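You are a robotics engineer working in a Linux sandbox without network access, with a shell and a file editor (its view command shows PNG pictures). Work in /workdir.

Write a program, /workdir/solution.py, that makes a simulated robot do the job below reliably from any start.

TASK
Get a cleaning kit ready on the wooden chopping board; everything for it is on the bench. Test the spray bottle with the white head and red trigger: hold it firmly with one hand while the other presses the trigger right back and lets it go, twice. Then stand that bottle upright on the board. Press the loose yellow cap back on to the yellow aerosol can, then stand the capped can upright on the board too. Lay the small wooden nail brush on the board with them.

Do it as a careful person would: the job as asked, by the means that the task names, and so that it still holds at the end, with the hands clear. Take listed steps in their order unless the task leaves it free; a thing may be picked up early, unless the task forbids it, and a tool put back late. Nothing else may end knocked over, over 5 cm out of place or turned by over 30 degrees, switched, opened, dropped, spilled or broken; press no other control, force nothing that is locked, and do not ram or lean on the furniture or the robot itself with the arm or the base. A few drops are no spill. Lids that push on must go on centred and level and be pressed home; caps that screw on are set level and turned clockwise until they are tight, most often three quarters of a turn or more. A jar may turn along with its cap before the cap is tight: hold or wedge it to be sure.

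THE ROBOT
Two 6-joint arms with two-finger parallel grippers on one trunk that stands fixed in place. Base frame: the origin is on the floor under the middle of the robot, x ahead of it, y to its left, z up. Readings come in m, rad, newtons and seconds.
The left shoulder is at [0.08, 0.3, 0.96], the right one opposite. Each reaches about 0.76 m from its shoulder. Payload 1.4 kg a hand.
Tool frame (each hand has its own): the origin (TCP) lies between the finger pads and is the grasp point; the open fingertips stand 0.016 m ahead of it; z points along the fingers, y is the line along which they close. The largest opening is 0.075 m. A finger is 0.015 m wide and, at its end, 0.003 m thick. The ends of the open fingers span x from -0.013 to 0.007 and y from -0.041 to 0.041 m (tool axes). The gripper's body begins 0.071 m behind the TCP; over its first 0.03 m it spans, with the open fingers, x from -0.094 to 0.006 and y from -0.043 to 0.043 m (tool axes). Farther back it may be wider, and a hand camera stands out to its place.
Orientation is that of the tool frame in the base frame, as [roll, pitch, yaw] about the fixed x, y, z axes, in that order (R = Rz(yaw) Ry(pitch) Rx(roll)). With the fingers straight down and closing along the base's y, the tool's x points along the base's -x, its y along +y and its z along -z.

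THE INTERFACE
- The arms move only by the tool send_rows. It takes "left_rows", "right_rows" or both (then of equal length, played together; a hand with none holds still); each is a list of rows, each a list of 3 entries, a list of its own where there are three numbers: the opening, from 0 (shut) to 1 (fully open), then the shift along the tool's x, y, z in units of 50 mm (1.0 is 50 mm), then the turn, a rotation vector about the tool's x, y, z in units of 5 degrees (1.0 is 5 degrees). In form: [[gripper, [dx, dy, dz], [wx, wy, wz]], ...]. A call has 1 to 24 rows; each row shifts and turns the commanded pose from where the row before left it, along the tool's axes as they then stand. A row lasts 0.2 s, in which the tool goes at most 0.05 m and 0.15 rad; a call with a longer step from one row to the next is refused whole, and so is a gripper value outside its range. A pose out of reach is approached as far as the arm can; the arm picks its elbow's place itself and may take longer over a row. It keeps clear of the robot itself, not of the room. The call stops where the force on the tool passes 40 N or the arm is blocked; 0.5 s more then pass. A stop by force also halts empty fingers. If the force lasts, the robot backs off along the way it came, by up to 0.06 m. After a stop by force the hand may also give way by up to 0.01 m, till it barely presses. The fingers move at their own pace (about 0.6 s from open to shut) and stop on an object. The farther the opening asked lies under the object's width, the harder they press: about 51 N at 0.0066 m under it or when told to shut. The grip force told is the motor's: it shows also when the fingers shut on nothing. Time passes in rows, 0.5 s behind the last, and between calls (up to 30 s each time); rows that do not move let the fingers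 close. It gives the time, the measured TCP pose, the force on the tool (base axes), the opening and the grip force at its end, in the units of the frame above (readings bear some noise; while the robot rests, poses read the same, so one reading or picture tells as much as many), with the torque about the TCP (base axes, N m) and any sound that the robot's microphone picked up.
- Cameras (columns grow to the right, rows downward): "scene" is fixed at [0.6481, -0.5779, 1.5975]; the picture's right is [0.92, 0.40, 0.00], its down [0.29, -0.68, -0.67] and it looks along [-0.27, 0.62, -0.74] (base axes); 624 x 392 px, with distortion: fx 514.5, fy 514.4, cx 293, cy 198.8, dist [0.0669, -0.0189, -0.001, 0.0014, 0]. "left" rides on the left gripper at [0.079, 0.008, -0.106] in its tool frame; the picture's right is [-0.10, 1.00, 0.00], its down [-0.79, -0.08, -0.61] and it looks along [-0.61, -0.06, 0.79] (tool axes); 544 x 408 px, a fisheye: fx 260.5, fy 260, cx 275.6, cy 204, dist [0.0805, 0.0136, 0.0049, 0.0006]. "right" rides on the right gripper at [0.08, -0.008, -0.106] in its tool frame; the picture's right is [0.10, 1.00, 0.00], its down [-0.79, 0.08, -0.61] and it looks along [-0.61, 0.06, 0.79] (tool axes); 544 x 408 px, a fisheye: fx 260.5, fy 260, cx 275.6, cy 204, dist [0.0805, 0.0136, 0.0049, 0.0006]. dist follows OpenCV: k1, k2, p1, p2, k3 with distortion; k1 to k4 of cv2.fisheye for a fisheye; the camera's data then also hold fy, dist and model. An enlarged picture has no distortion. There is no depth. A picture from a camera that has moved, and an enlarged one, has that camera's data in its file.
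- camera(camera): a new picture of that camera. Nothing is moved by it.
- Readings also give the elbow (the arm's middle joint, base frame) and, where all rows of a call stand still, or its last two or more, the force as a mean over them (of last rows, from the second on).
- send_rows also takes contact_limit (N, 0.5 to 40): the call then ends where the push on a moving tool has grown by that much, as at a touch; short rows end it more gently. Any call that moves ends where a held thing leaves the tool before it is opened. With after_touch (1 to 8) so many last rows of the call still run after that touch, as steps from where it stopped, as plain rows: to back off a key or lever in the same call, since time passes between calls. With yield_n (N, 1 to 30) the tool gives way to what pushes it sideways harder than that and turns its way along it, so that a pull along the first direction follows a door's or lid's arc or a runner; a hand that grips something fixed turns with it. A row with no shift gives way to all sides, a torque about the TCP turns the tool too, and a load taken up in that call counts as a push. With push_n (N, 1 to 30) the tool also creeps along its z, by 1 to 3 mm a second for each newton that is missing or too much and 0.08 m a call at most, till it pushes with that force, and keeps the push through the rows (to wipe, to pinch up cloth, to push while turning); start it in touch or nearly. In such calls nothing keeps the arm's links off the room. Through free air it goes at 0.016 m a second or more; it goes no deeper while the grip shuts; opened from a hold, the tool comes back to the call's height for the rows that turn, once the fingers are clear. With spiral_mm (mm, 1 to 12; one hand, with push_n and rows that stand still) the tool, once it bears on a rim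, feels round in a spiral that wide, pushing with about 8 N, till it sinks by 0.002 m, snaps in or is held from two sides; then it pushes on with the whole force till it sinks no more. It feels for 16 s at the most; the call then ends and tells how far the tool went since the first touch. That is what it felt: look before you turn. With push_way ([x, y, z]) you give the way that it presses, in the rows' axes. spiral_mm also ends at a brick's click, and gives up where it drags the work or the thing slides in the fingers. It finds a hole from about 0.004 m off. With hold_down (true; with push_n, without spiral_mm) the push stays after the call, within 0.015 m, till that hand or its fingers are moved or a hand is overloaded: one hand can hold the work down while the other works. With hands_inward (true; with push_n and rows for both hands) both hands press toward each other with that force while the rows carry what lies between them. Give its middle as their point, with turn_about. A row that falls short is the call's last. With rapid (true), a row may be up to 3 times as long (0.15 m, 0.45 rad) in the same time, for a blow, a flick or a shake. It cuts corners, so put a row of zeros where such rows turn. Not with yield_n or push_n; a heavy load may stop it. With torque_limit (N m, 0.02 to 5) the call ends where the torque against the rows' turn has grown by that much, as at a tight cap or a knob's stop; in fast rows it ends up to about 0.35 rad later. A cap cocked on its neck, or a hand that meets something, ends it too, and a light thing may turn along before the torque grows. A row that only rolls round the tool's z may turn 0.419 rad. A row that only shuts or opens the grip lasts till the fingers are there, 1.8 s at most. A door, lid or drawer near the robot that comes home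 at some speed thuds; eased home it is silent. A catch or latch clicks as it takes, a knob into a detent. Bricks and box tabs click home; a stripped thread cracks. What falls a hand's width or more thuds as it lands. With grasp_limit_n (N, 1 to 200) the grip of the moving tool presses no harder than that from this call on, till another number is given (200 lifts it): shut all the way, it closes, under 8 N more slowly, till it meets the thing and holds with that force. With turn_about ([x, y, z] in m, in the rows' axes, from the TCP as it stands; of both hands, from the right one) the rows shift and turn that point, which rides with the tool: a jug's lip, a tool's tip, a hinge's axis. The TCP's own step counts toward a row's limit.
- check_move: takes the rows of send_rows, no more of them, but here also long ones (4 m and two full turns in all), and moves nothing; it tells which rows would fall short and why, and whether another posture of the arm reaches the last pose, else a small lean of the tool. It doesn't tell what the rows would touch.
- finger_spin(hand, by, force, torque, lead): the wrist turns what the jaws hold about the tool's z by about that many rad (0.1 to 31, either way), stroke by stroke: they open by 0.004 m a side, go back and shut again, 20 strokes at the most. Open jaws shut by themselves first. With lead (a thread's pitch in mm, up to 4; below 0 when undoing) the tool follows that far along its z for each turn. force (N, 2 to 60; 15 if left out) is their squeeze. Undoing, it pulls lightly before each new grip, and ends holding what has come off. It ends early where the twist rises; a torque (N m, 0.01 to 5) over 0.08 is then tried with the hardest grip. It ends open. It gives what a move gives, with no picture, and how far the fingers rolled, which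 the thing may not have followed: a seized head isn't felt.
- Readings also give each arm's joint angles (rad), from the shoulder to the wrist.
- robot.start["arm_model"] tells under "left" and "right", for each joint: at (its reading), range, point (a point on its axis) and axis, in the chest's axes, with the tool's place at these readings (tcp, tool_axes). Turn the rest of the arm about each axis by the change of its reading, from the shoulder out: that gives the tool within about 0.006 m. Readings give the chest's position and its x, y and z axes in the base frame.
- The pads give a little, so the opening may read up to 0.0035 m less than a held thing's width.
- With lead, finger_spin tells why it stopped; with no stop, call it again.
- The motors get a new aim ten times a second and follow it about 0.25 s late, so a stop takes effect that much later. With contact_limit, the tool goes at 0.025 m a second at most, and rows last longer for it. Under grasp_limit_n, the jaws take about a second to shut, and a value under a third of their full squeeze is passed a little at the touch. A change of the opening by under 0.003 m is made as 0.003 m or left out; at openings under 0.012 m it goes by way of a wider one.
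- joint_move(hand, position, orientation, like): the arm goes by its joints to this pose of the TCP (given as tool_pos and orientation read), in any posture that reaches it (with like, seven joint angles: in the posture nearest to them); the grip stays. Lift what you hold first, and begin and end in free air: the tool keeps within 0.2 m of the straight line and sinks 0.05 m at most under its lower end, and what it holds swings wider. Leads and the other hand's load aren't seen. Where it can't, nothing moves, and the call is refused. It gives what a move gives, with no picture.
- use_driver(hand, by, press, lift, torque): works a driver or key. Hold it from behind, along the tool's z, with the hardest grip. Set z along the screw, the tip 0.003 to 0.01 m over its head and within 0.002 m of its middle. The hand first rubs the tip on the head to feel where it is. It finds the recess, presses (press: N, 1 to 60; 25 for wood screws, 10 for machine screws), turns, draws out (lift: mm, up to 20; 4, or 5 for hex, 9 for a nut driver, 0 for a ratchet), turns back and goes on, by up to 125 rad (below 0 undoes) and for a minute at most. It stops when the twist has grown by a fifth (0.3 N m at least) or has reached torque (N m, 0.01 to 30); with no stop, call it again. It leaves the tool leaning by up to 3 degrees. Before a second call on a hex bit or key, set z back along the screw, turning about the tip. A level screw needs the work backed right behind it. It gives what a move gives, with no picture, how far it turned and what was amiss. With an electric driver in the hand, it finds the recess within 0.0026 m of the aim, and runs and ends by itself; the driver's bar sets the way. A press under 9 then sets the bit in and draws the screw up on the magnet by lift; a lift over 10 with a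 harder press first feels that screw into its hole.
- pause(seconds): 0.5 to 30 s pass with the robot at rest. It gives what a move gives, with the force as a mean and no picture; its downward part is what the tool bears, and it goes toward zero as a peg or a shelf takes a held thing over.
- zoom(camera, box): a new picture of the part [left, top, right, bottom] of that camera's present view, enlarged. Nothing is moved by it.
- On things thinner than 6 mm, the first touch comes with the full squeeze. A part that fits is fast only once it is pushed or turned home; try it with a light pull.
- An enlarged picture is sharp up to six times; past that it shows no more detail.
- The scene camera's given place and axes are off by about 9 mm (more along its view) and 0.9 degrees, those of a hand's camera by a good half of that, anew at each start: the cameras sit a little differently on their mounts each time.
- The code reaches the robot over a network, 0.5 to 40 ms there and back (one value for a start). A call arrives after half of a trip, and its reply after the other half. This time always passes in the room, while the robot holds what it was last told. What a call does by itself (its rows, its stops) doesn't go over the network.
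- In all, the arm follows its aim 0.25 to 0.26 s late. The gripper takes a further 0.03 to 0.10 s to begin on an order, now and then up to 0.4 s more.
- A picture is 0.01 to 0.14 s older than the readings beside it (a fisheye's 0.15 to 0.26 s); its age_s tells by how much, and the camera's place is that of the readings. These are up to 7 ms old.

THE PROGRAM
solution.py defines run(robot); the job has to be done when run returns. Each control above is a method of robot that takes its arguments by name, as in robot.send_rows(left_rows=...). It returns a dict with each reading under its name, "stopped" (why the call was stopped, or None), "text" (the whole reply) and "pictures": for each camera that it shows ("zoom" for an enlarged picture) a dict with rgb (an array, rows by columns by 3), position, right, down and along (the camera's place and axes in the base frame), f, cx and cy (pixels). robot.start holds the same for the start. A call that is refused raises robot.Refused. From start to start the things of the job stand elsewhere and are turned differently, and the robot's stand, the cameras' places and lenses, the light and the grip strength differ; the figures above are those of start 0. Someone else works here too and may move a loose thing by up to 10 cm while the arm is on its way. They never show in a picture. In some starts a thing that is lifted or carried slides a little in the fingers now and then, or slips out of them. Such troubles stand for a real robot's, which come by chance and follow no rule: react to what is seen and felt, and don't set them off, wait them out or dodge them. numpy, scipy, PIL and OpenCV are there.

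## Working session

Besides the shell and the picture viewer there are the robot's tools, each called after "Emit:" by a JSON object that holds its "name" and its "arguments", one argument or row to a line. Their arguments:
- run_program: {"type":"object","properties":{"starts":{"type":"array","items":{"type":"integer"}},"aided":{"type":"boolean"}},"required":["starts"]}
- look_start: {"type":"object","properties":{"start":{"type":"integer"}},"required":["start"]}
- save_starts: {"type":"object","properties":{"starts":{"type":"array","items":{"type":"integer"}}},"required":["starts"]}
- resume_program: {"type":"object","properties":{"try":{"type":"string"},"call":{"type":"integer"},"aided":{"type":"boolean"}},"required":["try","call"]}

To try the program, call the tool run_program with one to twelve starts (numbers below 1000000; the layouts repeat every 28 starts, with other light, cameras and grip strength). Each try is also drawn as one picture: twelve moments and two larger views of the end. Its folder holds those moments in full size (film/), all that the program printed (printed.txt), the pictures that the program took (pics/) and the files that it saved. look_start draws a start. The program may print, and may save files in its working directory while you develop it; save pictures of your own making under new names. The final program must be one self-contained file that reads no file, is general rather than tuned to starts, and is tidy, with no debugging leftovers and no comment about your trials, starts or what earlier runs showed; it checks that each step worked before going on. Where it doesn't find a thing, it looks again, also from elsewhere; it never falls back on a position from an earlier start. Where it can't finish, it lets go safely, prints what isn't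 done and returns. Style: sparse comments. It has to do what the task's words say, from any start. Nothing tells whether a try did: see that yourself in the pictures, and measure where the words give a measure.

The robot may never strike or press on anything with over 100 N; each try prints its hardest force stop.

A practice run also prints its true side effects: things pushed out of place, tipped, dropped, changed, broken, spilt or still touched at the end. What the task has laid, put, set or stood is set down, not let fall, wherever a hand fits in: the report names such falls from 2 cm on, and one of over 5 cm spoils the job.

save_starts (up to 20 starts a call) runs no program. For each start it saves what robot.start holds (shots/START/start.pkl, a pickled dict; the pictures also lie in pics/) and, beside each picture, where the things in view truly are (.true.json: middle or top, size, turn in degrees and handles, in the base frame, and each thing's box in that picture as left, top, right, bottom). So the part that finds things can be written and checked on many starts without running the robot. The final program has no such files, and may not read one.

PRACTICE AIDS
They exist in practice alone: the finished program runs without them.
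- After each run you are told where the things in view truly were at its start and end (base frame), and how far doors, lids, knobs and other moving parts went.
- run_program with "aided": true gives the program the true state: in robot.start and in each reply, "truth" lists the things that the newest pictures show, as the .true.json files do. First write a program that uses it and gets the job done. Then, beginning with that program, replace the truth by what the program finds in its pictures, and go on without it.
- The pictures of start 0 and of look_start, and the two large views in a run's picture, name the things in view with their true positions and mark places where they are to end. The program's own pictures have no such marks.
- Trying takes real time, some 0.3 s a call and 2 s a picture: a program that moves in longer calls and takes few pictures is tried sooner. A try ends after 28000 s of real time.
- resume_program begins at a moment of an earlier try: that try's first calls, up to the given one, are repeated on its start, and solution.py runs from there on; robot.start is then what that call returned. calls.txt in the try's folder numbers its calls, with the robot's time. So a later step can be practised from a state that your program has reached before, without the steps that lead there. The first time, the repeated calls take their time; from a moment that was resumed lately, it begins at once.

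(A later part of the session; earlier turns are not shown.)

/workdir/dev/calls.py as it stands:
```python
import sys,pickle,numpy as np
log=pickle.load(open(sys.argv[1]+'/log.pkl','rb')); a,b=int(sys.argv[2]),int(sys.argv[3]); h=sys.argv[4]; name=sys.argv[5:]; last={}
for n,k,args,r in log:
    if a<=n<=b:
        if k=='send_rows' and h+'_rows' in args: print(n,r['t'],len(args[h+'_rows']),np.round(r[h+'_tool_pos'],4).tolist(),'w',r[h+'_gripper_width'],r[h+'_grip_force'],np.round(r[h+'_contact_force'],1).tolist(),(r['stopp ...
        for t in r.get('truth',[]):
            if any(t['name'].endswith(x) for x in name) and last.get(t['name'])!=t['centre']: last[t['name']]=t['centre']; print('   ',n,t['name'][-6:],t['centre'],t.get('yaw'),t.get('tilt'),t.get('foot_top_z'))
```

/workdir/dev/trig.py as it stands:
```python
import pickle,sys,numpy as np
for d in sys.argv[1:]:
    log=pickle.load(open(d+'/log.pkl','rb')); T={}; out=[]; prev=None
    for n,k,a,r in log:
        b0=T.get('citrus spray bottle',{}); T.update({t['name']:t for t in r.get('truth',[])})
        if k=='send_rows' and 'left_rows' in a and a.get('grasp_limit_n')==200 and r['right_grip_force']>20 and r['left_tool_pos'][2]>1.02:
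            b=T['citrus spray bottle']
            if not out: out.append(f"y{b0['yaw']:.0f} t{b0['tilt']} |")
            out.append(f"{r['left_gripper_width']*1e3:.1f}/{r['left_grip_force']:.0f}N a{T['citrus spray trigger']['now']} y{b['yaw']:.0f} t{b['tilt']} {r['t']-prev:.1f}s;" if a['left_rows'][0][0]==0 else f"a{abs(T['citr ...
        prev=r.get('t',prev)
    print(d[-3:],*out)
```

Emit:
{"name": "run_program", "arguments": {
  "starts": [141,142,143,144,145,146,147,148,149,150,151,152],
  "aided": true
}}

```text
start 141: the program ran to its end; ended at 318 s after 364 calls; force stops 0; side effects: none; picture: runs/049_start141/film.png
truly, at the start (base frame, m): citrus spray bottle middle [0.587, -0.136, 0.967], turned 3.0 degrees; citrus spray trigger middle [0.571, -0.136, 1.065], turned to -0.0 degrees (shut 0.0, open 19.0); board top [0.539, 0.155, 0.89], turned 90.0 degrees; wood polish can middle [0.524, -0.065, 0.977], turned -177.0 degrees; nail brush middle [0.504, 0.383, 0.884], turned 163.0 degrees; can cap middle [0.505, -0.219, 0.887], turned -87.0 degrees; wooden board middle [0.539, 0.155, 0.879], turned 90.0 degrees; bench left drawer middle [0.603, 0.34, 0.743], slid to 0.0 (shut 0.0, open 0.32); wooden spoon middle [0.589, -0.536, 0.875], turned -87.0 degrees; bench middle drawer middle [0.623, -0.109, 0.743], slid to 0.0 (shut 0.0, open 0.32); spray head middle [0.599, -0.135, 0.997], turned 3.0 degrees; wood polish button middle [0.524, -0.065, 1.095], slid to -0.0 (shut 0.0, open 0.003); bench right drawer middle [0.643, -0.559, 0.743], slid to 0.0 (shut 0.0, open 0.32); lot card middle [0.776, -0.363, 0.868], turned -98.0 degrees; dinner plate middle [0.785, 0.223, 0.88], turned -87.0 degrees
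truly, at the end (base frame, m): citrus spray bottle middle [0.57, 0.132, 0.989], turned 52.0 degrees; citrus spray trigger middle [0.56, 0.119, 1.087], turned to -0.0 degrees (shut 0.0, open 19.0); board top [0.539, 0.155, 0.889], turned 90.0 degrees; wood polish can middle [0.494, 0.072, 0.999], turned -150.0 degrees; nail brush middle [0.527, 0.249, 0.906], turned 180.0 degrees; can cap middle [0.494, 0.072, 1.113], turned -43.0 degrees; spray head middle [0.577, 0.141, 1.019], turned 52.0 degrees; wooden board middle [0.539, 0.155, 0.878], turned 90.0 degrees
truly, parts that move: citrus spray trigger turns from 0 (shut) to 19 (open) degrees: -0 at the start, -0 to 19 on the way, -0 at the end; bench left drawer slides from 0 (shut) to 320 (open) mm: 0 at the start, 0 to 0 on the way, 0 at the end; bench middle drawer slides from 0 (shut) to 320 (open) mm: 0 at the start, 0 to 0 on the way, 0 at the end; wood polish button slides from 0 (shut) to 3 (open) mm: -0 at the start, -0 to -0 on the way, -0 at the end; bench right drawer slides from 0 (shut) to 320 (open) mm: 0 at the start, 0 to 0 on the way, 0 at the end
he hands clear 358 313.2
  364 check_kit: | BOARD s0.76 n323 d1.9 m1 e[-0 1 -0] y-0  (can 0.66/447 tle 0.48/450 ush 0.62/112)
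DONE 364 317.4
real 752

start 142: the program ran to its end; ended at 373 s after 441 calls; force stops 0; side effects: none; picture: runs/049_start142/film.png
truly, at the start (base frame, m): citrus spray bottle middle [0.554, -0.168, 0.969], turned -7.0 degrees; citrus spray trigger middle [0.538, -0.167, 1.067], turned to -0.0 degrees (shut 0.0, open 19.0); board top [0.548, 0.091, 0.891], turned 173.0 degrees; wood polish can middle [0.429, -0.093, 0.979], turned 165.0 degrees; nail brush middle [0.622, 0.236, 0.886], turned -26.0 degrees; can cap middle [0.459, -0.238, 0.889], turned -97.0 degrees; wooden board middle [0.548, 0.091, 0.88], turned 173.0 degrees; bench left drawer middle [0.645, 0.299, 0.744], slid to 0.0 (shut 0.0, open 0.32); wood polish button middle [0.429, -0.093, 1.097], slid to -0.0 (shut 0.0, open 0.003); wooden spoon middle [0.492, -0.564, 0.877], turned -97.0 degrees; bench middle drawer middle [0.593, -0.148, 0.744], slid to 0.0 (shut 0.0, open 0.32); spray head middle [0.565, -0.17, 0.999], turned -7.0 degrees; bench right drawer middle [0.542, -0.595, 0.744], slid to 0.0 (shut 0.0, open 0.32); lot card middle [0.705, -0.422, 0.869], turned -108.0 degrees; dinner plate middle [0.806, 0.155, 0.882], turned -97.0 degrees
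truly, at the end (base frame, m): citrus spray bottle middle [0.608, 0.082, 0.991], turned 48.0 degrees; citrus spray trigger middle [0.597, 0.07, 1.089], turned to -0.0 degrees (shut 0.0, open 19.0); board top [0.548, 0.091, 0.891], turned 173.0 degrees; wood polish can middle [0.459, 0.06, 1.001], turned 157.0 degrees; nail brush middle [0.523, 0.149, 0.908], turned -15.0 degrees; can cap middle [0.459, 0.06, 1.115], turned -85.0 degrees; spray head middle [0.615, 0.091, 1.021], turned 48.0 degrees; wooden board middle [0.548, 0.091, 0.88], turned 173.0 degrees
truly, parts that move: citrus spray trigger turns from 0 (shut) to 19 (open) degrees: -0 at the start, -0 to 19 on the way, -0 at the end; bench left drawer slides from 0 (shut) to 320 (open) mm: 0 at the start, 0 to 0 on the way, 0 at the end; wood polish button slides from 0 (shut) to 3 (open) mm: -0 at the start, -0 to -0 on the way, -0 at the end; bench middle drawer slides from 0 (shut) to 320 (open) mm: 0 at the start, 0 to 0 on the way, 0 at the end; bench right drawer slides from 0 (shut) to 320 (open) mm: 0 at the start, 0 to 0 on the way, 0 at the end; hand vacuum power button slides from 0 (shut) to 2 (open) mm: -0 at the start, -0 to -0 on the way, -0 at the end
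 the hands clear 433 368.5
  441 check_kit: | BOARD s0.81 n319 d1.9 m0 e[1 1 -1] y0  (can 0.72/453 tle 0.49/582 ush 0.49/102)
DONE 441 372.6
real 917

start 143: the program ran to its end; ended at 306 s after 353 calls; force stops 0; side effects: none; picture: runs/049_start143/film.png
truly, at the start (base frame, m): citrus spray bottle middle [0.636, -0.142, 0.957], turned 5.0 degrees; citrus spray trigger middle [0.62, -0.144, 1.055], turned to -0.0 degrees (shut 0.0, open 19.0); board top [0.555, 0.078, 0.879], turned -97.0 degrees; wood polish can middle [0.53, -0.136, 0.967], turned 135.0 degrees; nail brush middle [0.58, 0.283, 0.874], turned 166.0 degrees; can cap middle [0.558, -0.23, 0.877], turned -85.0 degrees; wooden board middle [0.555, 0.078, 0.868], turned -97.0 degrees; bench left drawer middle [0.631, 0.334, 0.732], slid to 0.0 (shut 0.0, open 0.32); wood polish button middle [0.53, -0.136, 1.085], slid to -0.0 (shut 0.0, open 0.003); spray head middle [0.648, -0.141, 0.987], turned 5.0 degrees; wooden spoon middle [0.656, -0.542, 0.865], turned -85.0 degrees; bench middle drawer middle [0.671, -0.114, 0.732], slid to 0.0 (shut 0.0, open 0.32); dinner plate middle [0.818, 0.225, 0.87], turned -85.0 degrees; bench right drawer middle [0.711, -0.562, 0.732], slid to 0.0 (shut 0.0, open 0.32); lot card middle [0.835, -0.361, 0.857], turned -96.0 degrees
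truly, at the end (base frame, m): citrus spray bottle middle [0.533, 0.063, 0.979], turned 17.0 degrees; citrus spray trigger middle [0.517, 0.058, 1.077], turned to -0.0 degrees (shut 0.0, open 19.0); board top [0.555, 0.078, 0.879], turned -97.0 degrees; wood polish can middle [0.585, -0.01, 0.989], turned 154.0 degrees; nail brush middle [0.558, 0.173, 0.896], turned 173.0 degrees; spray head middle [0.544, 0.066, 1.009], turned 17.0 degrees; can cap middle [0.583, -0.012, 1.102], turned -52.0 degrees; wooden board middle [0.555, 0.078, 0.868], turned -97.0 degrees
truly, parts that move: citrus spray trigger turns from 0 (shut) to 19 (open) degrees: -0 at the start, -0 to 19 on the way, -0 at the end; bench left drawer slides from 0 (shut) to 320 (open) mm: 0 at the start, 0 to 0 on the way, 0 at the end; wood polish button slides from 0 (shut) to 3 (open) mm: -0 at the start, -0 to -0 on the way, -0 at the end; bench middle drawer slides from 0 (shut) to 320 (open) mm: 0 at the start, 0 to 0 on the way, 0 at the end; bench right drawer slides from 0 (shut) to 320 (open) mm: 0 at the start, 0 to 0 on the way, 0 at the end
he hands clear 347 302.2
  353 check_kit: | BOARD s0.91 n322 d1.9 m0 e[-0 -0 -1] y0  (can 0.63/279 tle 0.70/576 ush 0.68/104)
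DONE 353 306.2
real 739

start 144: the program ran to its end; ended at 323 s after 376 calls; force stops 0; side effects: none; picture: runs/049_start144/film.png
truly, at the start (base frame, m): citrus spray bottle middle [0.579, -0.135, 0.967], turned 0.0 degrees; citrus spray trigger middle [0.563, -0.135, 1.065], turned to -0.0 degrees (shut 0.0, open 19.0); board top [0.551, 0.115, 0.889], turned -90.0 degrees; wood polish can middle [0.478, -0.104, 0.977], turned -109.0 degrees; nail brush middle [0.534, 0.395, 0.884], turned 6.0 degrees; can cap middle [0.493, -0.215, 0.887], turned -90.0 degrees; wooden board middle [0.551, 0.115, 0.878], turned -90.0 degrees; bench left drawer middle [0.612, 0.341, 0.742], slid to 0.0 (shut 0.0, open 0.32); wooden spoon middle [0.566, -0.535, 0.875], turned -90.0 degrees; wood polish button middle [0.478, -0.104, 1.095], slid to -0.0 (shut 0.0, open 0.003); bench middle drawer middle [0.616, -0.109, 0.742], slid to 0.0 (shut 0.0, open 0.32); spray head middle [0.591, -0.135, 0.997], turned 0.0 degrees; bench right drawer middle [0.62, -0.559, 0.742], slid to 0.0 (shut 0.0, open 0.32); lot card middle [0.76, -0.368, 0.867], turned -101.0 degrees; dinner plate middle [0.79, 0.217, 0.88], turned -90.0 degrees
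truly, at the end (base frame, m): citrus spray bottle middle [0.589, 0.067, 0.989], turned 80.0 degrees; citrus spray trigger middle [0.586, 0.051, 1.087], turned to -0.0 degrees (shut 0.0, open 19.0); board top [0.551, 0.115, 0.889], turned -90.0 degrees; wood polish can middle [0.51, 0.038, 0.999], turned -91.0 degrees; nail brush middle [0.533, 0.204, 0.906], turned -4.0 degrees; can cap middle [0.51, 0.038, 1.113], turned -58.0 degrees; spray head middle [0.591, 0.078, 1.019], turned 80.0 degrees; wooden board middle [0.551, 0.115, 0.878], turned -90.0 degrees
truly, parts that move: citrus spray trigger turns from 0 (shut) to 19 (open) degrees: -0 at the start, -0 to 19 on the way, -0 at the end; bench left drawer slides from 0 (shut) to 320 (open) mm: 0 at the start, 0 to 0 on the way, 0 at the end; wood polish button slides from 0 (shut) to 3 (open) mm: -0 at the start, -0 to -0 on the way, -0 at the end; bench middle drawer slides from 0 (shut) to 320 (open) mm: 0 at the start, 0 to 0 on the way, 0 at the end; bench right drawer slides from 0 (shut) to 320 (open) mm: 0 at the start, 0 to 0 on the way, 0 at the end
the hands clear 370 318.9
  376 check_kit: | BOARD s0.88 n319 d1.9 m0 e[-1 2 -0] y1  (can 0.60/433 tle 0.61/433 ush 0.71/125)
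DONE 376 323.0
real 776

start 145: the program ran to its end; ended at 317 s after 359 calls; force stops 0; side effects: none; picture: runs/049_start145/film.png
truly, at the start (base frame, m): citrus spray bottle middle [0.587, -0.114, 0.966], turned 5.0 degrees; citrus spray trigger middle [0.571, -0.116, 1.064], turned to -0.0 degrees (shut 0.0, open 19.0); board top [0.515, 0.14, 0.888], turned 73.0 degrees; wood polish can middle [0.459, -0.081, 0.976], turned 164.0 degrees; nail brush middle [0.556, 0.385, 0.883], turned -70.0 degrees; can cap middle [0.508, -0.201, 0.886], turned -85.0 degrees; wooden board middle [0.515, 0.14, 0.877], turned 73.0 degrees; bench left drawer middle [0.585, 0.362, 0.741], slid to 0.0 (shut 0.0, open 0.32); wooden spoon middle [0.603, -0.514, 0.874], turned -85.0 degrees; wood polish button middle [0.459, -0.081, 1.094], slid to -0.0 (shut 0.0, open 0.003); bench middle drawer middle [0.622, -0.086, 0.741], slid to 0.0 (shut 0.0, open 0.32); spray head middle [0.598, -0.113, 0.996], turned 5.0 degrees; bench right drawer middle [0.658, -0.535, 0.741], slid to 0.0 (shut 0.0, open 0.32); dinner plate middle [0.772, 0.252, 0.879], turned -85.0 degrees; lot card middle [0.784, -0.334, 0.866], turned -96.0 degrees
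truly, at the end (base frame, m): citrus spray bottle middle [0.541, 0.097, 0.988], turned 62.0 degrees; citrus spray trigger middle [0.534, 0.082, 1.086], turned to -0.0 degrees (shut 0.0, open 19.0); board top [0.515, 0.14, 0.888], turned 73.0 degrees; wood polish can middle [0.448, 0.076, 0.998], turned -173.0 degrees; nail brush middle [0.524, 0.228, 0.905], turned -20.0 degrees; can cap middle [0.448, 0.076, 1.112], turned -46.0 degrees; spray head middle [0.547, 0.107, 1.018], turned 62.0 degrees; wooden board middle [0.515, 0.14, 0.877], turned 73.0 degrees
truly, parts that move: citrus spray trigger turns from 0 (shut) to 19 (open) degrees: -0 at the start, -0 to 19 on the way, -0 at the end; bench left drawer slides from 0 (shut) to 320 (open) mm: 0 at the start, 0 to 0 on the way, 0 at the end; wood polish button slides from 0 (shut) to 3 (open) mm: -0 at the start, -0 to -0 on the way, -0 at the end; bench middle drawer slides from 0 (shut) to 320 (open) mm: 0 at the start, 0 to 0 on the way, 0 at the end; bench right drawer slides from 0 (shut) to 320 (open) mm: 0 at the start, 0 to 0 on the way, 0 at the end; spray starch button slides from 0 (shut) to 3 (open) mm: -0 at the start, -0 to -0 on the way, -0 at the end
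he hands clear 353 312.4
  359 check_kit: | BOARD s0.85 n281 d1.9 m2 e[-0 -1 -1] y-0  (can 0.60/437 tle 0.52/578 ush 0.61/78)
DONE 359 316.4
real 773

start 146: the program ran to its end; ended at 356 s after 415 calls; force stops 0; side effects: none; picture: runs/049_start146/film.png
truly, at the start (base frame, m): citrus spray bottle middle [0.617, -0.156, 0.964], turned -3.0 degrees; citrus spray trigger middle [0.601, -0.155, 1.062], turned to -0.0 degrees (shut 0.0, open 19.0); board top [0.579, 0.144, 0.886], turned -113.0 degrees; wood polish can middle [0.491, -0.075, 0.974], turned -6.0 degrees; nail brush middle [0.547, 0.387, 0.881], turned -49.0 degrees; can cap middle [0.527, -0.231, 0.884], turned -93.0 degrees; wooden board middle [0.579, 0.144, 0.875], turned -113.0 degrees; bench left drawer middle [0.68, 0.316, 0.74], slid to 0.0 (shut 0.0, open 0.32); wood polish button middle [0.491, -0.075, 1.092], slid to -0.0 (shut 0.0, open 0.003); wooden spoon middle [0.579, -0.555, 0.872], turned -93.0 degrees; bench middle drawer middle [0.655, -0.133, 0.74], slid to 0.0 (shut 0.0, open 0.32); spray head middle [0.629, -0.157, 0.994], turned -3.0 degrees; bench right drawer middle [0.631, -0.582, 0.74], slid to 0.0 (shut 0.0, open 0.32); lot card middle [0.783, -0.4, 0.865], turned -104.0 degrees
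truly, at the end (base frame, m): citrus spray bottle middle [0.602, 0.108, 0.986], turned 45.0 degrees; citrus spray trigger middle [0.591, 0.096, 1.084], turned to -0.0 degrees (shut 0.0, open 19.0); board top [0.579, 0.144, 0.886], turned -113.0 degrees; wood polish can middle [0.507, 0.085, 0.996], turned 40.0 degrees; nail brush middle [0.593, 0.232, 0.903], turned -22.0 degrees; can cap middle [0.507, 0.085, 1.11], turned -30.0 degrees; spray head middle [0.61, 0.116, 1.016], turned 45.0 degrees; wooden board middle [0.579, 0.144, 0.875], turned -113.0 degrees
truly, parts that move: citrus spray trigger turns from 0 (shut) to 19 (open) degrees: -0 at the start, -0 to 19 on the way, -0 at the end; bench left drawer slides from 0 (shut) to 320 (open) mm: 0 at the start, 0 to 0 on the way, 0 at the end; wood polish button slides from 0 (shut) to 3 (open) mm: -0 at the start, -0 to -0 on the way, -0 at the end; bench middle drawer slides from 0 (shut) to 320 (open) mm: 0 at the start, 0 to 0 on the way, 0 at the end; bench right drawer slides from 0 (shut) to 320 (open) mm: 0 at the start, 0 to 0 on the way, 0 at the end
 the hands clear 409 351.8
  415 check_kit: | BOARD s0.90 n293 d2.0 m1 e[-2 0 -1] y0  (can 0.64/447 tle 0.57/542 ush 0.84/87)
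DONE 415 356.0
real 818

start 147: the program ran to its end; ended at 311 s after 349 calls; force stops 0; side effects: none; picture: runs/049_start147/film.png
truly, at the start (base frame, m): citrus spray bottle middle [0.633, -0.179, 0.952], turned 0.0 degrees; citrus spray trigger middle [0.617, -0.179, 1.05], turned to -0.0 degrees (shut 0.0, open 19.0); board top [0.606, 0.071, 0.874], turned -90.0 degrees; wood polish can middle [0.506, -0.168, 0.961], turned 150.0 degrees; nail brush middle [0.634, 0.283, 0.869], turned -55.0 degrees; can cap middle [0.547, -0.259, 0.872], turned -90.0 degrees; wood polish button middle [0.506, -0.168, 1.08], slid to -0.0 (shut 0.0, open 0.003); wooden board middle [0.606, 0.071, 0.863], turned -90.0 degrees; bench left drawer middle [0.669, 0.296, 0.727], slid to 0.0 (shut 0.0, open 0.32); spray head middle [0.645, -0.179, 0.982], turned 0.0 degrees; bench middle drawer middle [0.67, -0.154, 0.727], slid to 0.0 (shut 0.0, open 0.32); wooden spoon middle [0.618, -0.579, 0.86], turned -90.0 degrees; lot card middle [0.813, -0.413, 0.852], turned -101.0 degrees; bench right drawer middle [0.672, -0.604, 0.727], slid to 0.0 (shut 0.0, open 0.32)
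truly, at the end (base frame, m): citrus spray bottle middle [0.631, 0.071, 0.974], turned 44.0 degrees; citrus spray trigger middle [0.619, 0.06, 1.072], turned to -0.0 degrees (shut 0.0, open 19.0); board top [0.606, 0.071, 0.874], turned -90.0 degrees; wood polish can middle [0.564, -0.008, 0.983], turned -164.0 degrees; nail brush middle [0.584, 0.154, 0.891], turned -16.0 degrees; can cap middle [0.564, -0.008, 1.097], turned -34.0 degrees; spray head middle [0.639, 0.079, 1.004], turned 44.0 degrees; wooden board middle [0.606, 0.071, 0.863], turned -90.0 degrees
truly, parts that move: citrus spray trigger turns from 0 (shut) to 19 (open) degrees: -0 at the start, -0 to 19 on the way, -0 at the end; wood polish button slides from 0 (shut) to 3 (open) mm: -0 at the start, -0 to -0 on the way, -0 at the end; bench left drawer slides from 0 (shut) to 320 (open) mm: 0 at the start, 0 to 0 on the way, 0 at the end; bench middle drawer slides from 0 (shut) to 320 (open) mm: 0 at the start, 0 to 0 on the way, 0 at the end; bench right drawer slides from 0 (shut) to 320 (open) mm: 0 at the start, 0 to 0 on the way, 0 at the end
the hands clear 343 306.6
  349 check_kit: | BOARD s0.81 n329 d2.0 m1 e[-1 1 -0] y0  (can 0.63/489 tle 0.71/293 ush 0.64/139)
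DONE 349 311.0
real 725

start 148: the program ran to its end; ended at 335 s after 382 calls; force stops 0; side effects: none; picture: runs/049_start148/film.png
truly, at the start (base frame, m): citrus spray bottle middle [0.614, -0.146, 0.969], turned 1.0 degrees; citrus spray trigger middle [0.598, -0.147, 1.067], turned to -0.0 degrees (shut 0.0, open 19.0); board top [0.57, 0.134, 0.891], turned -83.0 degrees; wood polish can middle [0.559, -0.067, 0.978], turned 164.0 degrees; nail brush middle [0.563, 0.335, 0.886], turned 3.0 degrees; can cap middle [0.53, -0.228, 0.889], turned -89.0 degrees; wooden board middle [0.57, 0.134, 0.88], turned -83.0 degrees; bench left drawer middle [0.639, 0.33, 0.744], slid to 0.0 (shut 0.0, open 0.32); wooden spoon middle [0.607, -0.546, 0.877], turned -89.0 degrees; bench middle drawer middle [0.65, -0.12, 0.744], slid to 0.0 (shut 0.0, open 0.32); spray head middle [0.625, -0.146, 0.999], turned 1.0 degrees; wood polish button middle [0.559, -0.067, 1.097], slid to -0.0 (shut 0.0, open 0.003); bench right drawer middle [0.661, -0.57, 0.744], slid to 0.0 (shut 0.0, open 0.32); lot card middle [0.798, -0.377, 0.869], turned -100.0 degrees; dinner plate middle [0.819, 0.209, 0.881], turned -89.0 degrees
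truly, at the end (base frame, m): citrus spray bottle middle [0.58, 0.117, 0.991], turned -1.0 degrees; citrus spray trigger middle [0.563, 0.117, 1.089], turned to -0.0 degrees (shut 0.0, open 19.0); board top [0.57, 0.134, 0.891], turned -83.0 degrees; wood polish can middle [0.534, 0.048, 1.0], turned -156.0 degrees; nail brush middle [0.556, 0.225, 0.908], turned 6.0 degrees; can cap middle [0.534, 0.048, 1.114], turned -51.0 degrees; spray head middle [0.591, 0.116, 1.021], turned -1.0 degrees; wooden board middle [0.57, 0.134, 0.88], turned -83.0 degrees
truly, parts that move: citrus spray trigger turns from 0 (shut) to 19 (open) degrees: -0 at the start, -0 to 19 on the way, -0 at the end; bench left drawer slides from 0 (shut) to 320 (open) mm: 0 at the start, 0 to 0 on the way, 0 at the end; bench middle drawer slides from 0 (shut) to 320 (open) mm: 0 at the start, 0 to 0 on the way, 0 at the end; wood polish button slides from 0 (shut) to 3 (open) mm: -0 at the start, -0 to -0 on the way, -0 at the end; bench right drawer slides from 0 (shut) to 320 (open) mm: 0 at the start, 0 to 0 on the way, 0 at the end
he hands clear 376 330.4
  382 check_kit: | BOARD s0.78 n326 d2.0 m1 e[-1 -0 -3] y0  (can 0.67/491 tle 0.53/338 ush 0.46/121)
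DONE 382 334.8
real 804

start 149: the program ran to its end; ended at 396 s after 454 calls; force stops 0; side effects: none; picture: runs/049_start149/film.png
truly, at the start (base frame, m): citrus spray bottle middle [0.575, -0.144, 0.968], turned 4.0 degrees; citrus spray trigger middle [0.559, -0.145, 1.066], turned to -0.0 degrees (shut 0.0, open 19.0); board top [0.524, 0.069, 0.891], turned -85.0 degrees; wood polish can middle [0.479, -0.12, 0.978], turned 110.0 degrees; nail brush middle [0.447, 0.278, 0.886], turned 165.0 degrees; can cap middle [0.494, -0.229, 0.889], turned -86.0 degrees; bench left drawer middle [0.58, 0.333, 0.744], slid to 0.0 (shut 0.0, open 0.32); wooden board middle [0.524, 0.069, 0.88], turned -85.0 degrees; wood polish button middle [0.479, -0.12, 1.097], slid to -0.0 (shut 0.0, open 0.003); bench middle drawer middle [0.61, -0.116, 0.744], slid to 0.0 (shut 0.0, open 0.32); wooden spoon middle [0.586, -0.544, 0.876], turned -86.0 degrees; spray head middle [0.587, -0.143, 0.998], turned 4.0 degrees; lot card middle [0.769, -0.366, 0.869], turned -97.0 degrees; dinner plate middle [0.765, 0.22, 0.881], turned -86.0 degrees; bench right drawer middle [0.64, -0.565, 0.744], slid to 0.0 (shut 0.0, open 0.32)
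truly, at the end (base frame, m): citrus spray bottle middle [0.565, 0.02, 0.99], turned 86.0 degrees; citrus spray trigger middle [0.564, 0.004, 1.088], turned to -0.0 degrees (shut 0.0, open 19.0); board top [0.523, 0.069, 0.891], turned -85.0 degrees; wood polish can middle [0.488, -0.011, 1.0], turned 141.0 degrees; nail brush middle [0.501, 0.148, 0.908], turned 170.0 degrees; can cap middle [0.488, -0.011, 1.114], turned -38.0 degrees; spray head middle [0.566, 0.032, 1.02], turned 86.0 degrees; wooden board middle [0.523, 0.069, 0.88], turned -85.0 degrees
truly, parts that move: citrus spray trigger turns from 0 (shut) to 19 (open) degrees: -0 at the start, -0 to 19 on the way, -0 at the end; bench left drawer slides from 0 (shut) to 320 (open) mm: 0 at the start, 0 to 0 on the way, 0 at the end; wood polish button slides from 0 (shut) to 3 (open) mm: -0 at the start, -0 to -0 on the way, -0 at the end; bench middle drawer slides from 0 (shut) to 320 (open) mm: 0 at the start, 0 to 0 on the way, 0 at the end; bench right drawer slides from 0 (shut) to 320 (open) mm: 0 at the start, 0 to 0 on the way, 0 at the end; spray starch button slides from 0 (shut) to 3 (open) mm: -0 at the start, -0 to -0 on the way, -0 at the end
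he kit with the hands clear 448 391.6
  454 check_kit: | BOARD s0.94 n306 d1.8 m0 e[-0 2 -0] y-0  (can 0.72/487 tle 0.59/454)
DONE 454 395.6
real 887

start 150: the program ran to its end; ended at 338 s after 380 calls; force stops 0; side effects: none; picture: runs/049_start150/film.png
truly, at the start (base frame, m): citrus spray bottle middle [0.552, -0.226, 0.959], turned -4.0 degrees; citrus spray trigger middle [0.536, -0.225, 1.057], turned to -0.0 degrees (shut 0.0, open 19.0); board top [0.545, 0.025, 0.881], turned -94.0 degrees; wood polish can middle [0.432, -0.2, 0.968], turned -10.0 degrees; nail brush middle [0.482, 0.256, 0.876], turned 165.0 degrees; can cap middle [0.46, -0.299, 0.879], turned -94.0 degrees; wood polish button middle [0.432, -0.2, 1.087], slid to -0.0 (shut 0.0, open 0.003); bench middle drawer middle [0.591, -0.204, 0.734], slid to 0.0 (shut 0.0, open 0.32); spray head middle [0.564, -0.227, 0.989], turned -4.0 degrees; bench left drawer middle [0.625, 0.245, 0.734], slid to 0.0 (shut 0.0, open 0.32); wooden board middle [0.545, 0.025, 0.87], turned -94.0 degrees; wooden spoon middle [0.506, -0.623, 0.867], turned -94.0 degrees; lot card middle [0.713, -0.474, 0.859], turned -105.0 degrees; slate middle [0.773, -0.142, 0.863], turned -94.0 degrees; bench right drawer middle [0.557, -0.652, 0.734], slid to 0.0 (shut 0.0, open 0.32); dinner plate middle [0.792, 0.107, 0.871], turned -94.0 degrees
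truly, at the end (base frame, m): citrus spray bottle middle [0.574, 0.0, 0.981], turned 66.0 degrees; citrus spray trigger middle [0.568, -0.015, 1.079], turned to -0.0 degrees (shut 0.0, open 19.0); board top [0.545, 0.025, 0.881], turned -94.0 degrees; wood polish can middle [0.493, -0.053, 0.99], turned -10.0 degrees; nail brush middle [0.532, 0.114, 0.898], turned 179.0 degrees; can cap middle [0.493, -0.053, 1.104], turned -79.0 degrees; spray head middle [0.579, 0.011, 1.011], turned 66.0 degrees; wooden board middle [0.545, 0.025, 0.87], turned -94.0 degrees
truly, parts that move: citrus spray trigger turns from 0 (shut) to 19 (open) degrees: -0 at the start, -0 to 19 on the way, -0 at the end; wood polish button slides from 0 (shut) to 3 (open) mm: -0 at the start, -0 to -0 on the way, -0 at the end; bench middle drawer slides from 0 (shut) to 320 (open) mm: 0 at the start, 0 to 0 on the way, 0 at the end; bench left drawer slides from 0 (shut) to 320 (open) mm: 0 at the start, 0 to 0 on the way, 0 at the end; bench right drawer slides from 0 (shut) to 320 (open) mm: 0 at the start, 0 to 0 on the way, 0 at the end; hand vacuum power button slides from 0 (shut) to 2 (open) mm: -0 at the start, -0 to -0 on the way, -0 at the end
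he hands clear 374 333.0
  380 check_kit: | BOARD s0.82 n325 d1.8 m0 e[-1 1 -1] y-0  (can 0.67/486 tle 0.65/358 ush 0.56/130)
DONE 380 337.4
real 792

start 151: the program ran to its end; ended at 324 s after 382 calls; force stops 0; side effects: none; picture: runs/049_start151/film.png
truly, at the start (base frame, m): citrus spray bottle middle [0.559, -0.234, 0.969], turned -4.0 degrees; citrus spray trigger middle [0.543, -0.233, 1.067], turned to -0.0 degrees (shut 0.0, open 19.0); board top [0.537, 0.049, 0.891], turned -81.0 degrees; wood polish can middle [0.438, -0.191, 0.979], turned -122.0 degrees; nail brush middle [0.636, 0.226, 0.886], turned 3.0 degrees; can cap middle [0.467, -0.308, 0.889], turned -94.0 degrees; wood polish button middle [0.438, -0.191, 1.097], slid to -0.0 (shut 0.0, open 0.003); bench left drawer middle [0.629, 0.237, 0.744], slid to 0.0 (shut 0.0, open 0.32); wooden board middle [0.537, 0.049, 0.88], turned -81.0 degrees; bench middle drawer middle [0.597, -0.212, 0.744], slid to 0.0 (shut 0.0, open 0.32); spray head middle [0.57, -0.235, 0.999], turned -4.0 degrees; wooden spoon middle [0.515, -0.632, 0.877], turned -94.0 degrees; dinner plate middle [0.796, 0.1, 0.882], turned -94.0 degrees
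truly, at the end (base frame, m): citrus spray bottle middle [0.578, 0.039, 0.991], turned 86.0 degrees; citrus spray trigger middle [0.576, 0.023, 1.089], turned to -0.0 degrees (shut 0.0, open 19.0); board top [0.537, 0.049, 0.891], turned -81.0 degrees; wood polish can middle [0.511, -0.032, 1.001], turned -113.0 degrees; nail brush middle [0.502, 0.126, 0.908], turned -9.0 degrees; can cap middle [0.511, -0.032, 1.115], turned -68.0 degrees; spray head middle [0.578, 0.051, 1.021], turned 86.0 degrees; wooden board middle [0.537, 0.049, 0.88], turned -81.0 degrees
truly, parts that move: citrus spray trigger turns from 0 (shut) to 19 (open) degrees: -0 at the start, -0 to 19 on the way, -0 at the end; wood polish button slides from 0 (shut) to 3 (open) mm: -0 at the start, -0 to -0 on the way, -0 at the end; bench left drawer slides from 0 (shut) to 320 (open) mm: 0 at the start, 0 to 0 on the way, 0 at the end; bench middle drawer slides from 0 (shut) to 320 (open) mm: 0 at the start, 0 to 0 on the way, 0 at the end; bench right drawer slides from 0 (shut) to 320 (open) mm: 0 at the start, 0 to 0 on the way, 0 at the end; spray starch button slides from 0 (shut) to 3 (open) mm: -0 at the start, -0 to -0 on the way, -0 at the end
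e hands clear 376 319.5
  382 check_kit: | BOARD s0.82 n314 d1.8 m1 e[-0 -0 -1] y-0  (can 0.74/493 tle 0.58/311 ush 0.39/138)
DONE 382 323.4
real 792

start 152: the program ran to its end; ended at 318 s after 364 calls; force stops 0; side effects: none; picture: runs/049_start152/film.png
truly, at the start (base frame, m): citrus spray bottle middle [0.544, -0.08, 0.966], turned 2.0 degrees; citrus spray trigger middle [0.528, -0.081, 1.063], turned to -0.0 degrees (shut 0.0, open 19.0); board top [0.478, 0.163, 0.888], turned -115.0 degrees; wood polish can middle [0.416, -0.066, 0.975], turned 86.0 degrees; nail brush middle [0.552, 0.389, 0.883], turned 157.0 degrees; can cap middle [0.46, -0.163, 0.886], turned -88.0 degrees; wooden board middle [0.478, 0.163, 0.877], turned -115.0 degrees; bench left drawer middle [0.563, 0.396, 0.741], slid to 0.0 (shut 0.0, open 0.32); wooden spoon middle [0.542, -0.48, 0.874], turned -88.0 degrees; wood polish button middle [0.416, -0.066, 1.094], slid to -0.0 (shut 0.0, open 0.003); bench right drawer middle [0.596, -0.503, 0.741], slid to 0.0 (shut 0.0, open 0.32); lot card middle [0.731, -0.308, 0.866], turned -99.0 degrees; bench middle drawer middle [0.58, -0.054, 0.741], slid to 0.0 (shut 0.0, open 0.32); spray head middle [0.555, -0.08, 0.995], turned 2.0 degrees; dinner plate middle [0.744, 0.278, 0.878], turned -88.0 degrees
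truly, at the end (base frame, m): citrus spray bottle middle [0.423, 0.141, 0.988], turned 75.0 degrees; citrus spray trigger middle [0.418, 0.125, 1.085], turned to -0.0 degrees (shut 0.0, open 19.0); board top [0.478, 0.163, 0.888], turned -115.0 degrees; wood polish can middle [0.482, 0.069, 0.997], turned 118.0 degrees; nail brush middle [0.513, 0.244, 0.905], turned 153.0 degrees; spray head middle [0.426, 0.152, 1.017], turned 75.0 degrees; can cap middle [0.482, 0.069, 1.111], turned -42.0 degrees; wooden board middle [0.478, 0.163, 0.877], turned -115.0 degrees; wooden spoon middle [0.542, -0.48, 0.874], turned -88.0 degrees; bench left drawer middle [0.563, 0.396, 0.741], slid to 0.0 (shut 0.0, open 0.32)
truly, parts that move: citrus spray trigger turns from 0 (shut) to 19 (open) degrees: -0 at the start, -0 to 19 on the way, -0 at the end; bench left drawer slides from 0 (shut) to 320 (open) mm: 0 at the start, 0 to 0 on the way, 0 at the end; wood polish button slides from 0 (shut) to 3 (open) mm: -0 at the start, -0 to -0 on the way, -0 at the end; bench right drawer slides from 0 (shut) to 320 (open) mm: 0 at the start, 0 to 0 on the way, 0 at the end; bench middle drawer slides from 0 (shut) to 320 (open) mm: 0 at the start, 0 to 0 on the way, 0 at the end
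h the hands clear 356 313.4
  364 check_kit: | BOARD s0.75 n283 d1.9 m1 e[0 0 -2] y1  (can 0.57/246 tle 0.38/568 ush 0.66/88)
DONE 364 317.4
real 779
```

```bash
cd /workdir && grep -c click runs/049*/out.txt | tr '\n' ' '; grep "Trying\|snap\|thud" runs/049*/out.txt | cut -c10-150; grep -v "^  [0-9]* go<" runs/049_start143/out.txt | sed -n '/== press/,$p' | cut -c1-170; dev/py dev/trig.py runs/049*
```

```text
runs/049_start141/out.txt:2 runs/049_start142/out.txt:2 runs/049_start143/out.txt:2 runs/049_start144/out.txt:2 runs/049_start145/out.txt:2 runs/049_start146/out.txt:2 runs/049_start147/out.txt:2 runs/049_start148/out.txt:2 runs/049_start149/out.txt:2 runs/049_start150/out.txt:2 runs/049_start151/out.txt:2 runs/049_start152/out.txt:2 start141/out.txt:   !! 243 ['heard: snap']
start142/out.txt:   !! 264 ['heard: snap']
start142/out.txt:Trying again: the can has moved.
start142/out.txt:Trying again: the can has moved.
start143/out.txt:   !! 241 ['heard: snap']
start144/out.txt:   !! 244 ['heard: snap']
start145/out.txt:   !! 233 ['heard: snap']
start146/out.txt:   !! 252 ['heard: snap']
start146/out.txt:Trying again: the fingers missed the nail brush.
start147/out.txt:   !! 228 ['heard: snap']
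start148/out.txt:   !! 261 ['heard: snap']
start149/out.txt:Trying again: the spray bottle slipped out of the fingers.
start149/out.txt:   !! 261 ['heard: snap']
start149/out.txt:Trying again: the can has moved.
start149/out.txt:Trying again: the nail brush slipped out of the fingers.
start149/out.txt:Trying again: the nail brush has moved.
start149/out.txt:Trying again: the nail brush has moved.
start149/out.txt:Trying again: the nail brush has moved.
start149/out.txt:Trying again: the nail brush has moved.
start149/out.txt:Trying again: the nail brush has moved.
start150/out.txt:   !! 237 ['heard: snap']
start150/out.txt:Trying again: the nail brush has moved.
start151/out.txt:   !! 247 ['heard: snap']
start152/out.txt:   !! 239 ['heard: snap']
== press the cap on to the can 175 164.6
  187 take<seat_cap<cap_can: | CAP s0.88 n122 d2.0 m1 e[-3 1 -0]  (can 0.63/239 tle 0.66/505 ush 0.00/0 ard 0.82/184)
  190 take<seat_cap<cap_can: | CAP s0.80 n56 d2.3 m2 e[-2 1 -2]  (can 0.50/59 tle 0.74/72 ush 0.00/0 ard 0.77/71)
  197 take<seat_cap<cap_can: | CAP* s0.87 n68 d2.0 m1 e[-2 1 -1] tilt 1/1  (can 0.66/126 tle 0.65/337 ush 0.00/0 ard 0.81/173)
  208 seat_cap<cap_can: | CAN s0.67 n232 d1.8 m1 e[-1 2 -2] | CAP* s0.90 n102 d0.9 m1 e[1 2 -2] tilt 1/0  (tle 0.72/254 ush 0.00/0 ard 0.71/67)
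  214 seat_cap<cap_can: | CAN s0.64 n210 d2.0 m1 e[-1 2 -1] | CAP* s0.85 n78 d1.0 m1 e[0 2 -1] tilt 0/1  (tle 0.71/255 ush 0.00/0 ard 0.78/73)
  219 seat_cap<cap_can: | CAN s0.61 n174 d2.0 m0 e[-1 2 -1] | CAP* s0.87 n80 d1.0 m1 e[-1 2 -2] tilt 0/1  (tle 0.72/254 ush 0.00/0 ard 0.77/72)
  226 seat_cap<cap_can: | CAN s0.79 n146 d2.3 m0 e[-1 2 -1] | CAP s0.91 n122 d0.7 m2 e[-0 2 -1]  (tle 0.71/254 ush 0.00/0 ard 0.78/88)
   !! 241 ['heard: snap']
== stand the can on the board 243 223.5
  248 take<put_on_board: | CAN s0.89 n407 d1.8 m1 e[-0 2 -2]  (tle 0.73/256 ush 0.00/0 ard 0.74/70)
  250 take<put_on_board: | CAN s0.55 n112 d1.6 m2 e[1 1 -2]  (tle 0.00/0 ush 0.00/0 ard 0.00/0)
  258 take<put_on_board: | CAN* s0.63 n209 d2.4 m2 e[-1 1 1] tilt 1/1  (tle 0.72/256 ush 0.00/0 ard 0.63/51)
  262 put_on_board: | BOARD s0.91 n170 d2.6 m0 e[-0 -0 -0] y0  (tle 0.71/287 ush 0.75/74)
  297 set_down<put_on_board: | CAN* s0.64 n85 d1.9 m1 e[-0 -0 -2] tilt 0/1  (tle 0.66/397 ush 0.74/74 ard 0.87/172)
  307 set_down<put_on_board: | CAN s0.86 n220 d1.6 m1 e[0 -1 -3]  (tle 0.67/448 ush 0.65/93 ard 0.89/192)
== lay the nail brush on the board 307 270.9
  316 take<put_on_board: | NAIL BRUSH s0.78 n120 d2.0 m1 e[2 -1 -1] y-1  (can 0.65/226 tle 0.61/517 ard 0.92/264)
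  320 take<put_on_board: | NAIL BRUSH s0.75 n44 d2.4 m1 e[2 -1 -0] y-1  (can 0.00/0 tle 0.57/51 ard 0.38/54)
  327 take<put_on_board: | NAIL BRUSH* s0.78 n52 d2.4 m2 e[0 -1 1] y-0 tilt 0/1  (can 0.65/226 tle 0.64/360 ard 0.87/237)
  332 put_on_board: | BOARD s0.87 n246 d1.7 m1 e[0 -0 -1] y0  (can 0.59/248 tle 0.64/351)
  337 set_down<put_on_board: | NAIL BRUSH* s0.71 n55 d2.2 m1 e[1 -1 1] y-0  (can 0.59/248 tle 0.68/370 ard 0.71/197)
  347 set_down<put_on_board: | NAIL BRUSH s0.78 n108 d2.0 m1 e[1 -1 -1] y-0  (can 0.59/248 tle 0.66/363 ard 0.78/261)
== check the kit with the hands clear 347 302.2
  353 check_kit: | BOARD s0.91 n322 d1.9 m0 e[-0 -0 -1] y0  (can 0.63/279 tle 0.70/576 ush 0.68/104)
DONE 353 306.2
real 739
141 y70 t1 | 52.3/55N a19.0 y73 t3 2.3s; a0.0; 51.7/55N a19.0 y73 t1 1.5s; a0.0; a0.0;
142 y70 t1 | 52.1/57N a19.0 y72 t2 1.5s; a0.0; 51.7/59N a19.0 y73 t1 1.6s; a0.0; a0.0;
143 y60 t1 | 52.2/52N a19.0 y62 t2 1.5s; a0.0; 52.2/52N a19.0 y63 t2 1.5s; a0.0; a0.0;
144 y70 t1 | 52.2/52N a19.0 y72 t1 1.5s; a0.0; 52.1/52N a19.0 y72 t2 1.6s; a0.0; a0.0;
145 y70 t1 | 52.4/51N a19.0 y72 t1 1.6s; a0.0; 52.0/51N a19.0 y73 t0 1.6s; a0.0; a0.0;
146 y79 t1 | 52.4/57N a19.0 y81 t2 1.5s; a0.0; 52.1/58N a19.0 y82 t2 1.5s; a0.0; a0.0;
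147 y49 t1 | 52.1/57N a19.0 y52 t2 1.5s; a0.0; 51.6/56N a19.0 y53 t1 1.5s; a0.0; a0.0;
148 y70 t1 | 52.2/56N a19.0 y72 t1 1.5s; a0.0; 51.9/56N a19.0 y73 t2 1.5s; a0.0; a0.0;
149 y50 t0 | 52.6/49N a19.0 y51 t2 1.5s; a0.0; 52.6/50N a19.0 y52 t2 1.5s; a0.0; a0.0;
150 y70 t0 | 52.3/49N a19.0 y71 t1 1.6s; a0.0; 51.8/49N a19.0 y73 t2 1.8s; a0.0; a0.0;
151 y80 t1 | 52.2/58N a19.0 y82 t1 1.5s; a0.0; 52.4/58N a19.0 y82 t2 1.6s; a0.0; a0.0;
152 y70 t1 | 52.2/52N a19.0 y72 t1 1.6s; a0.0; 51.9/52N a19.0 y73 t1 1.7s; a0.0; a0.0;
```

```bash
cd /workdir && dev/py dev/calls.py runs/049_start143 222 262 right "polish can" "can cap" | cut -c1-150; dev/py dev/calls.py runs/049_start143 298 353 right "polish can" "can cap" | grep "^   " | cut -c1-150; cat dev/capstat.py
```

```text
222 203.0 8 [0.4961, -0.3377, 1.1468] w 0.075 0.1 [-2.5, -0.5, -5.2] 
    222 sh can [0.551, -0.342, 0.967] 112.0 0 [0.857, 1.076]
    222 an cap [0.549, -0.344, 1.082] -98.0 0 [1.062, 1.102]
227 205.3 4 [0.4952, -0.3378, 1.1498] w 0.0 38.9 [-0.2, -0.4, -1.2] 
228 206.7 4 [0.5415, -0.3424, 1.1404] w 0.0 38.8 [-8.4, 0.9, -7.7] 
229 208.0 4 [0.5421, -0.342, 1.1232] w 0.0 39.2 [5.7, -0.8, 5.6] 
230 209.1 3 [0.543, -0.3416, 1.1184] w 0.0 39.2 [6.5, -0.9, 5.0] 
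231 210.2 3 [0.5424, -0.3419, 1.1175] w 0.0 38.9 [-4.5, -0.1, -1.6] 
232 211.1 2 [0.5418, -0.3428, 1.1164] w 0.0 39.1 [-4.1, -0.6, 1.1] 
233 212.0 2 [0.5417, -0.3435, 1.1156] w 0.0 38.6 [-5.7, 0.7, 2.9] 
    233 an cap [0.549, -0.343, 1.082] -98.0 0 [1.062, 1.102]
234 213.1 2 [0.5413, -0.3419, 1.1146] w 0.0 38.6 [3.7, -1.0, 13.1] 
235 214.0 2 [0.5401, -0.3424, 1.113] w 0.0 39.0 [1.8, -0.3, 14.9] 
    235 an cap [0.549, -0.343, 1.081] -98.0 0 [1.061, 1.102]
236 214.9 2 [0.5398, -0.3424, 1.1108] w 0.0 39.3 [-1.9, 0.5, 11.9] 
    236 an cap [0.549, -0.343, 1.08] -94.0 1 [1.06, 1.101]
237 215.8 2 [0.5394, -0.3427, 1.1085] w 0.0 39.5 [-2.8, -0.6, 15.3] 
238 217.0 2 [0.5402, -0.3428, 1.1034] w 0.0 39.2 [-1.7, 0.2, 17.2] 
239 217.9 2 [0.5399, -0.3432, 1.102] w 0.0 39.8 [2.8, -0.9, 22.5] 
240 218.8 2 [0.5397, -0.3446, 1.1011] w 0.0 39.1 [4.0, -0.3, 27.2] 
241 220.7 6 [0.5419, -0.3421, 1.117] w 0.0 39.0 [2.9, -1.5, 1.0]  heard: snap
242 221.8 3 [0.5416, -0.3414, 1.14] w 0.0 39.0 [-6.6, 0.3, -5.6] 
243 223.5 4 [0.5416, -0.3414, 1.1401] w 0.0747 0.0 [-4.1, 0.2, -3.3] 
245 226.9 8 [0.4797, -0.3329, 1.033] w 0.0747 0.0 [5.5, -1.2, 1.5] 
249 229.4 8 [0.5561, -0.3406, 1.0066] w 0.0747 0.0 [-4.7, 0.8, -1.4] 
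251 231.1 4 [0.5562, -0.3407, 1.0068] w 0.055 52.1 [-3.1, 0.4, -0.8] 
    251 sh can [0.551, -0.341, 0.967] 112.0 0 [0.857, 1.077]
    251 an cap [0.549, -0.341, 1.081] -94.0 1 [1.06, 1.101]
252 232.2 3 [0.5564, -0.341, 1.0081] w 0.055 52.2 [-4.8, 1.2, -6.3] 
253 233.1 2 [0.5552, -0.3423, 1.0143] w 0.055 51.8 [0.8, 1.4, -7.3] 
    253 sh can [0.549, -0.341, 0.972] 112.0 1 [0.862, 1.082]
    253 an cap [0.549, -0.342, 1.086] -95.0 1 [1.066, 1.106]
254 234.0 2 [0.5544, -0.3433, 1.0302] w 0.055 52.0 [1.7, 0.5, -7.6] 
    254 sh can [0.549, -0.343, 0.988] 112.0 1 [0.878, 1.098]
    254 an cap [0.548, -0.343, 1.102] -95.0 0 [1.082, 1.122]
255 234.8 1 [0.5544, -0.3433, 1.0301] w 0.055 52.5 [0.5, 1.2, -7.0] 
    298 sh can [0.585, -0.01, 1.005] 155.0 1 [0.895, 1.115]
    298 an cap [0.586, -0.011, 1.119] -52.0 0 [1.098, 1.139]
    299 sh can [0.585, -0.01, 0.994] 155.0 1 [0.884, 1.104]
    299 an cap [0.585, -0.012, 1.108] -52.0 1 [1.088, 1.128]
    300 sh can [0.586, -0.009, 0.989] 155.0 1 [0.879, 1.099]
    300 an cap [0.586, -0.011, 1.103] -52.0 1 [1.082, 1.123]
    301 an cap [0.586, -0.012, 1.103] -52.0 1 [1.082, 1.123]
    303 sh can [0.585, -0.01, 0.989] 154.0 0 [0.879, 1.098]
    303 an cap [0.584, -0.012, 1.102] -52.0 1 [1.082, 1.123]
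    304 an cap [0.583, -0.012, 1.102] -52.0 1 [1.082, 1.123]
import sys,pickle,numpy as np
for d in sys.argv[1:]:
    log=pickle.load(open(d+'/log.pkl','rb')); T={}; hist=[]
    for n,k,a,r in log:
        for t in r.get('truth',[]): T[t['name']]=t
        hist.append((n,k,a,dict(T)))
        if 'snap' in r['text']:
            i=len(hist)-1; c=0
            while hist[i][1]=='send_rows' and len(hist[i][2].get('right_rows',[]))==2: i-=1; c+=1
            t=hist[i][3]; print(d[-9:],'snap at',2+3*c,'N off',(1e3*(np.array(t['can cap']['centre'])-t['wood polish can']['centre'])).round())
```

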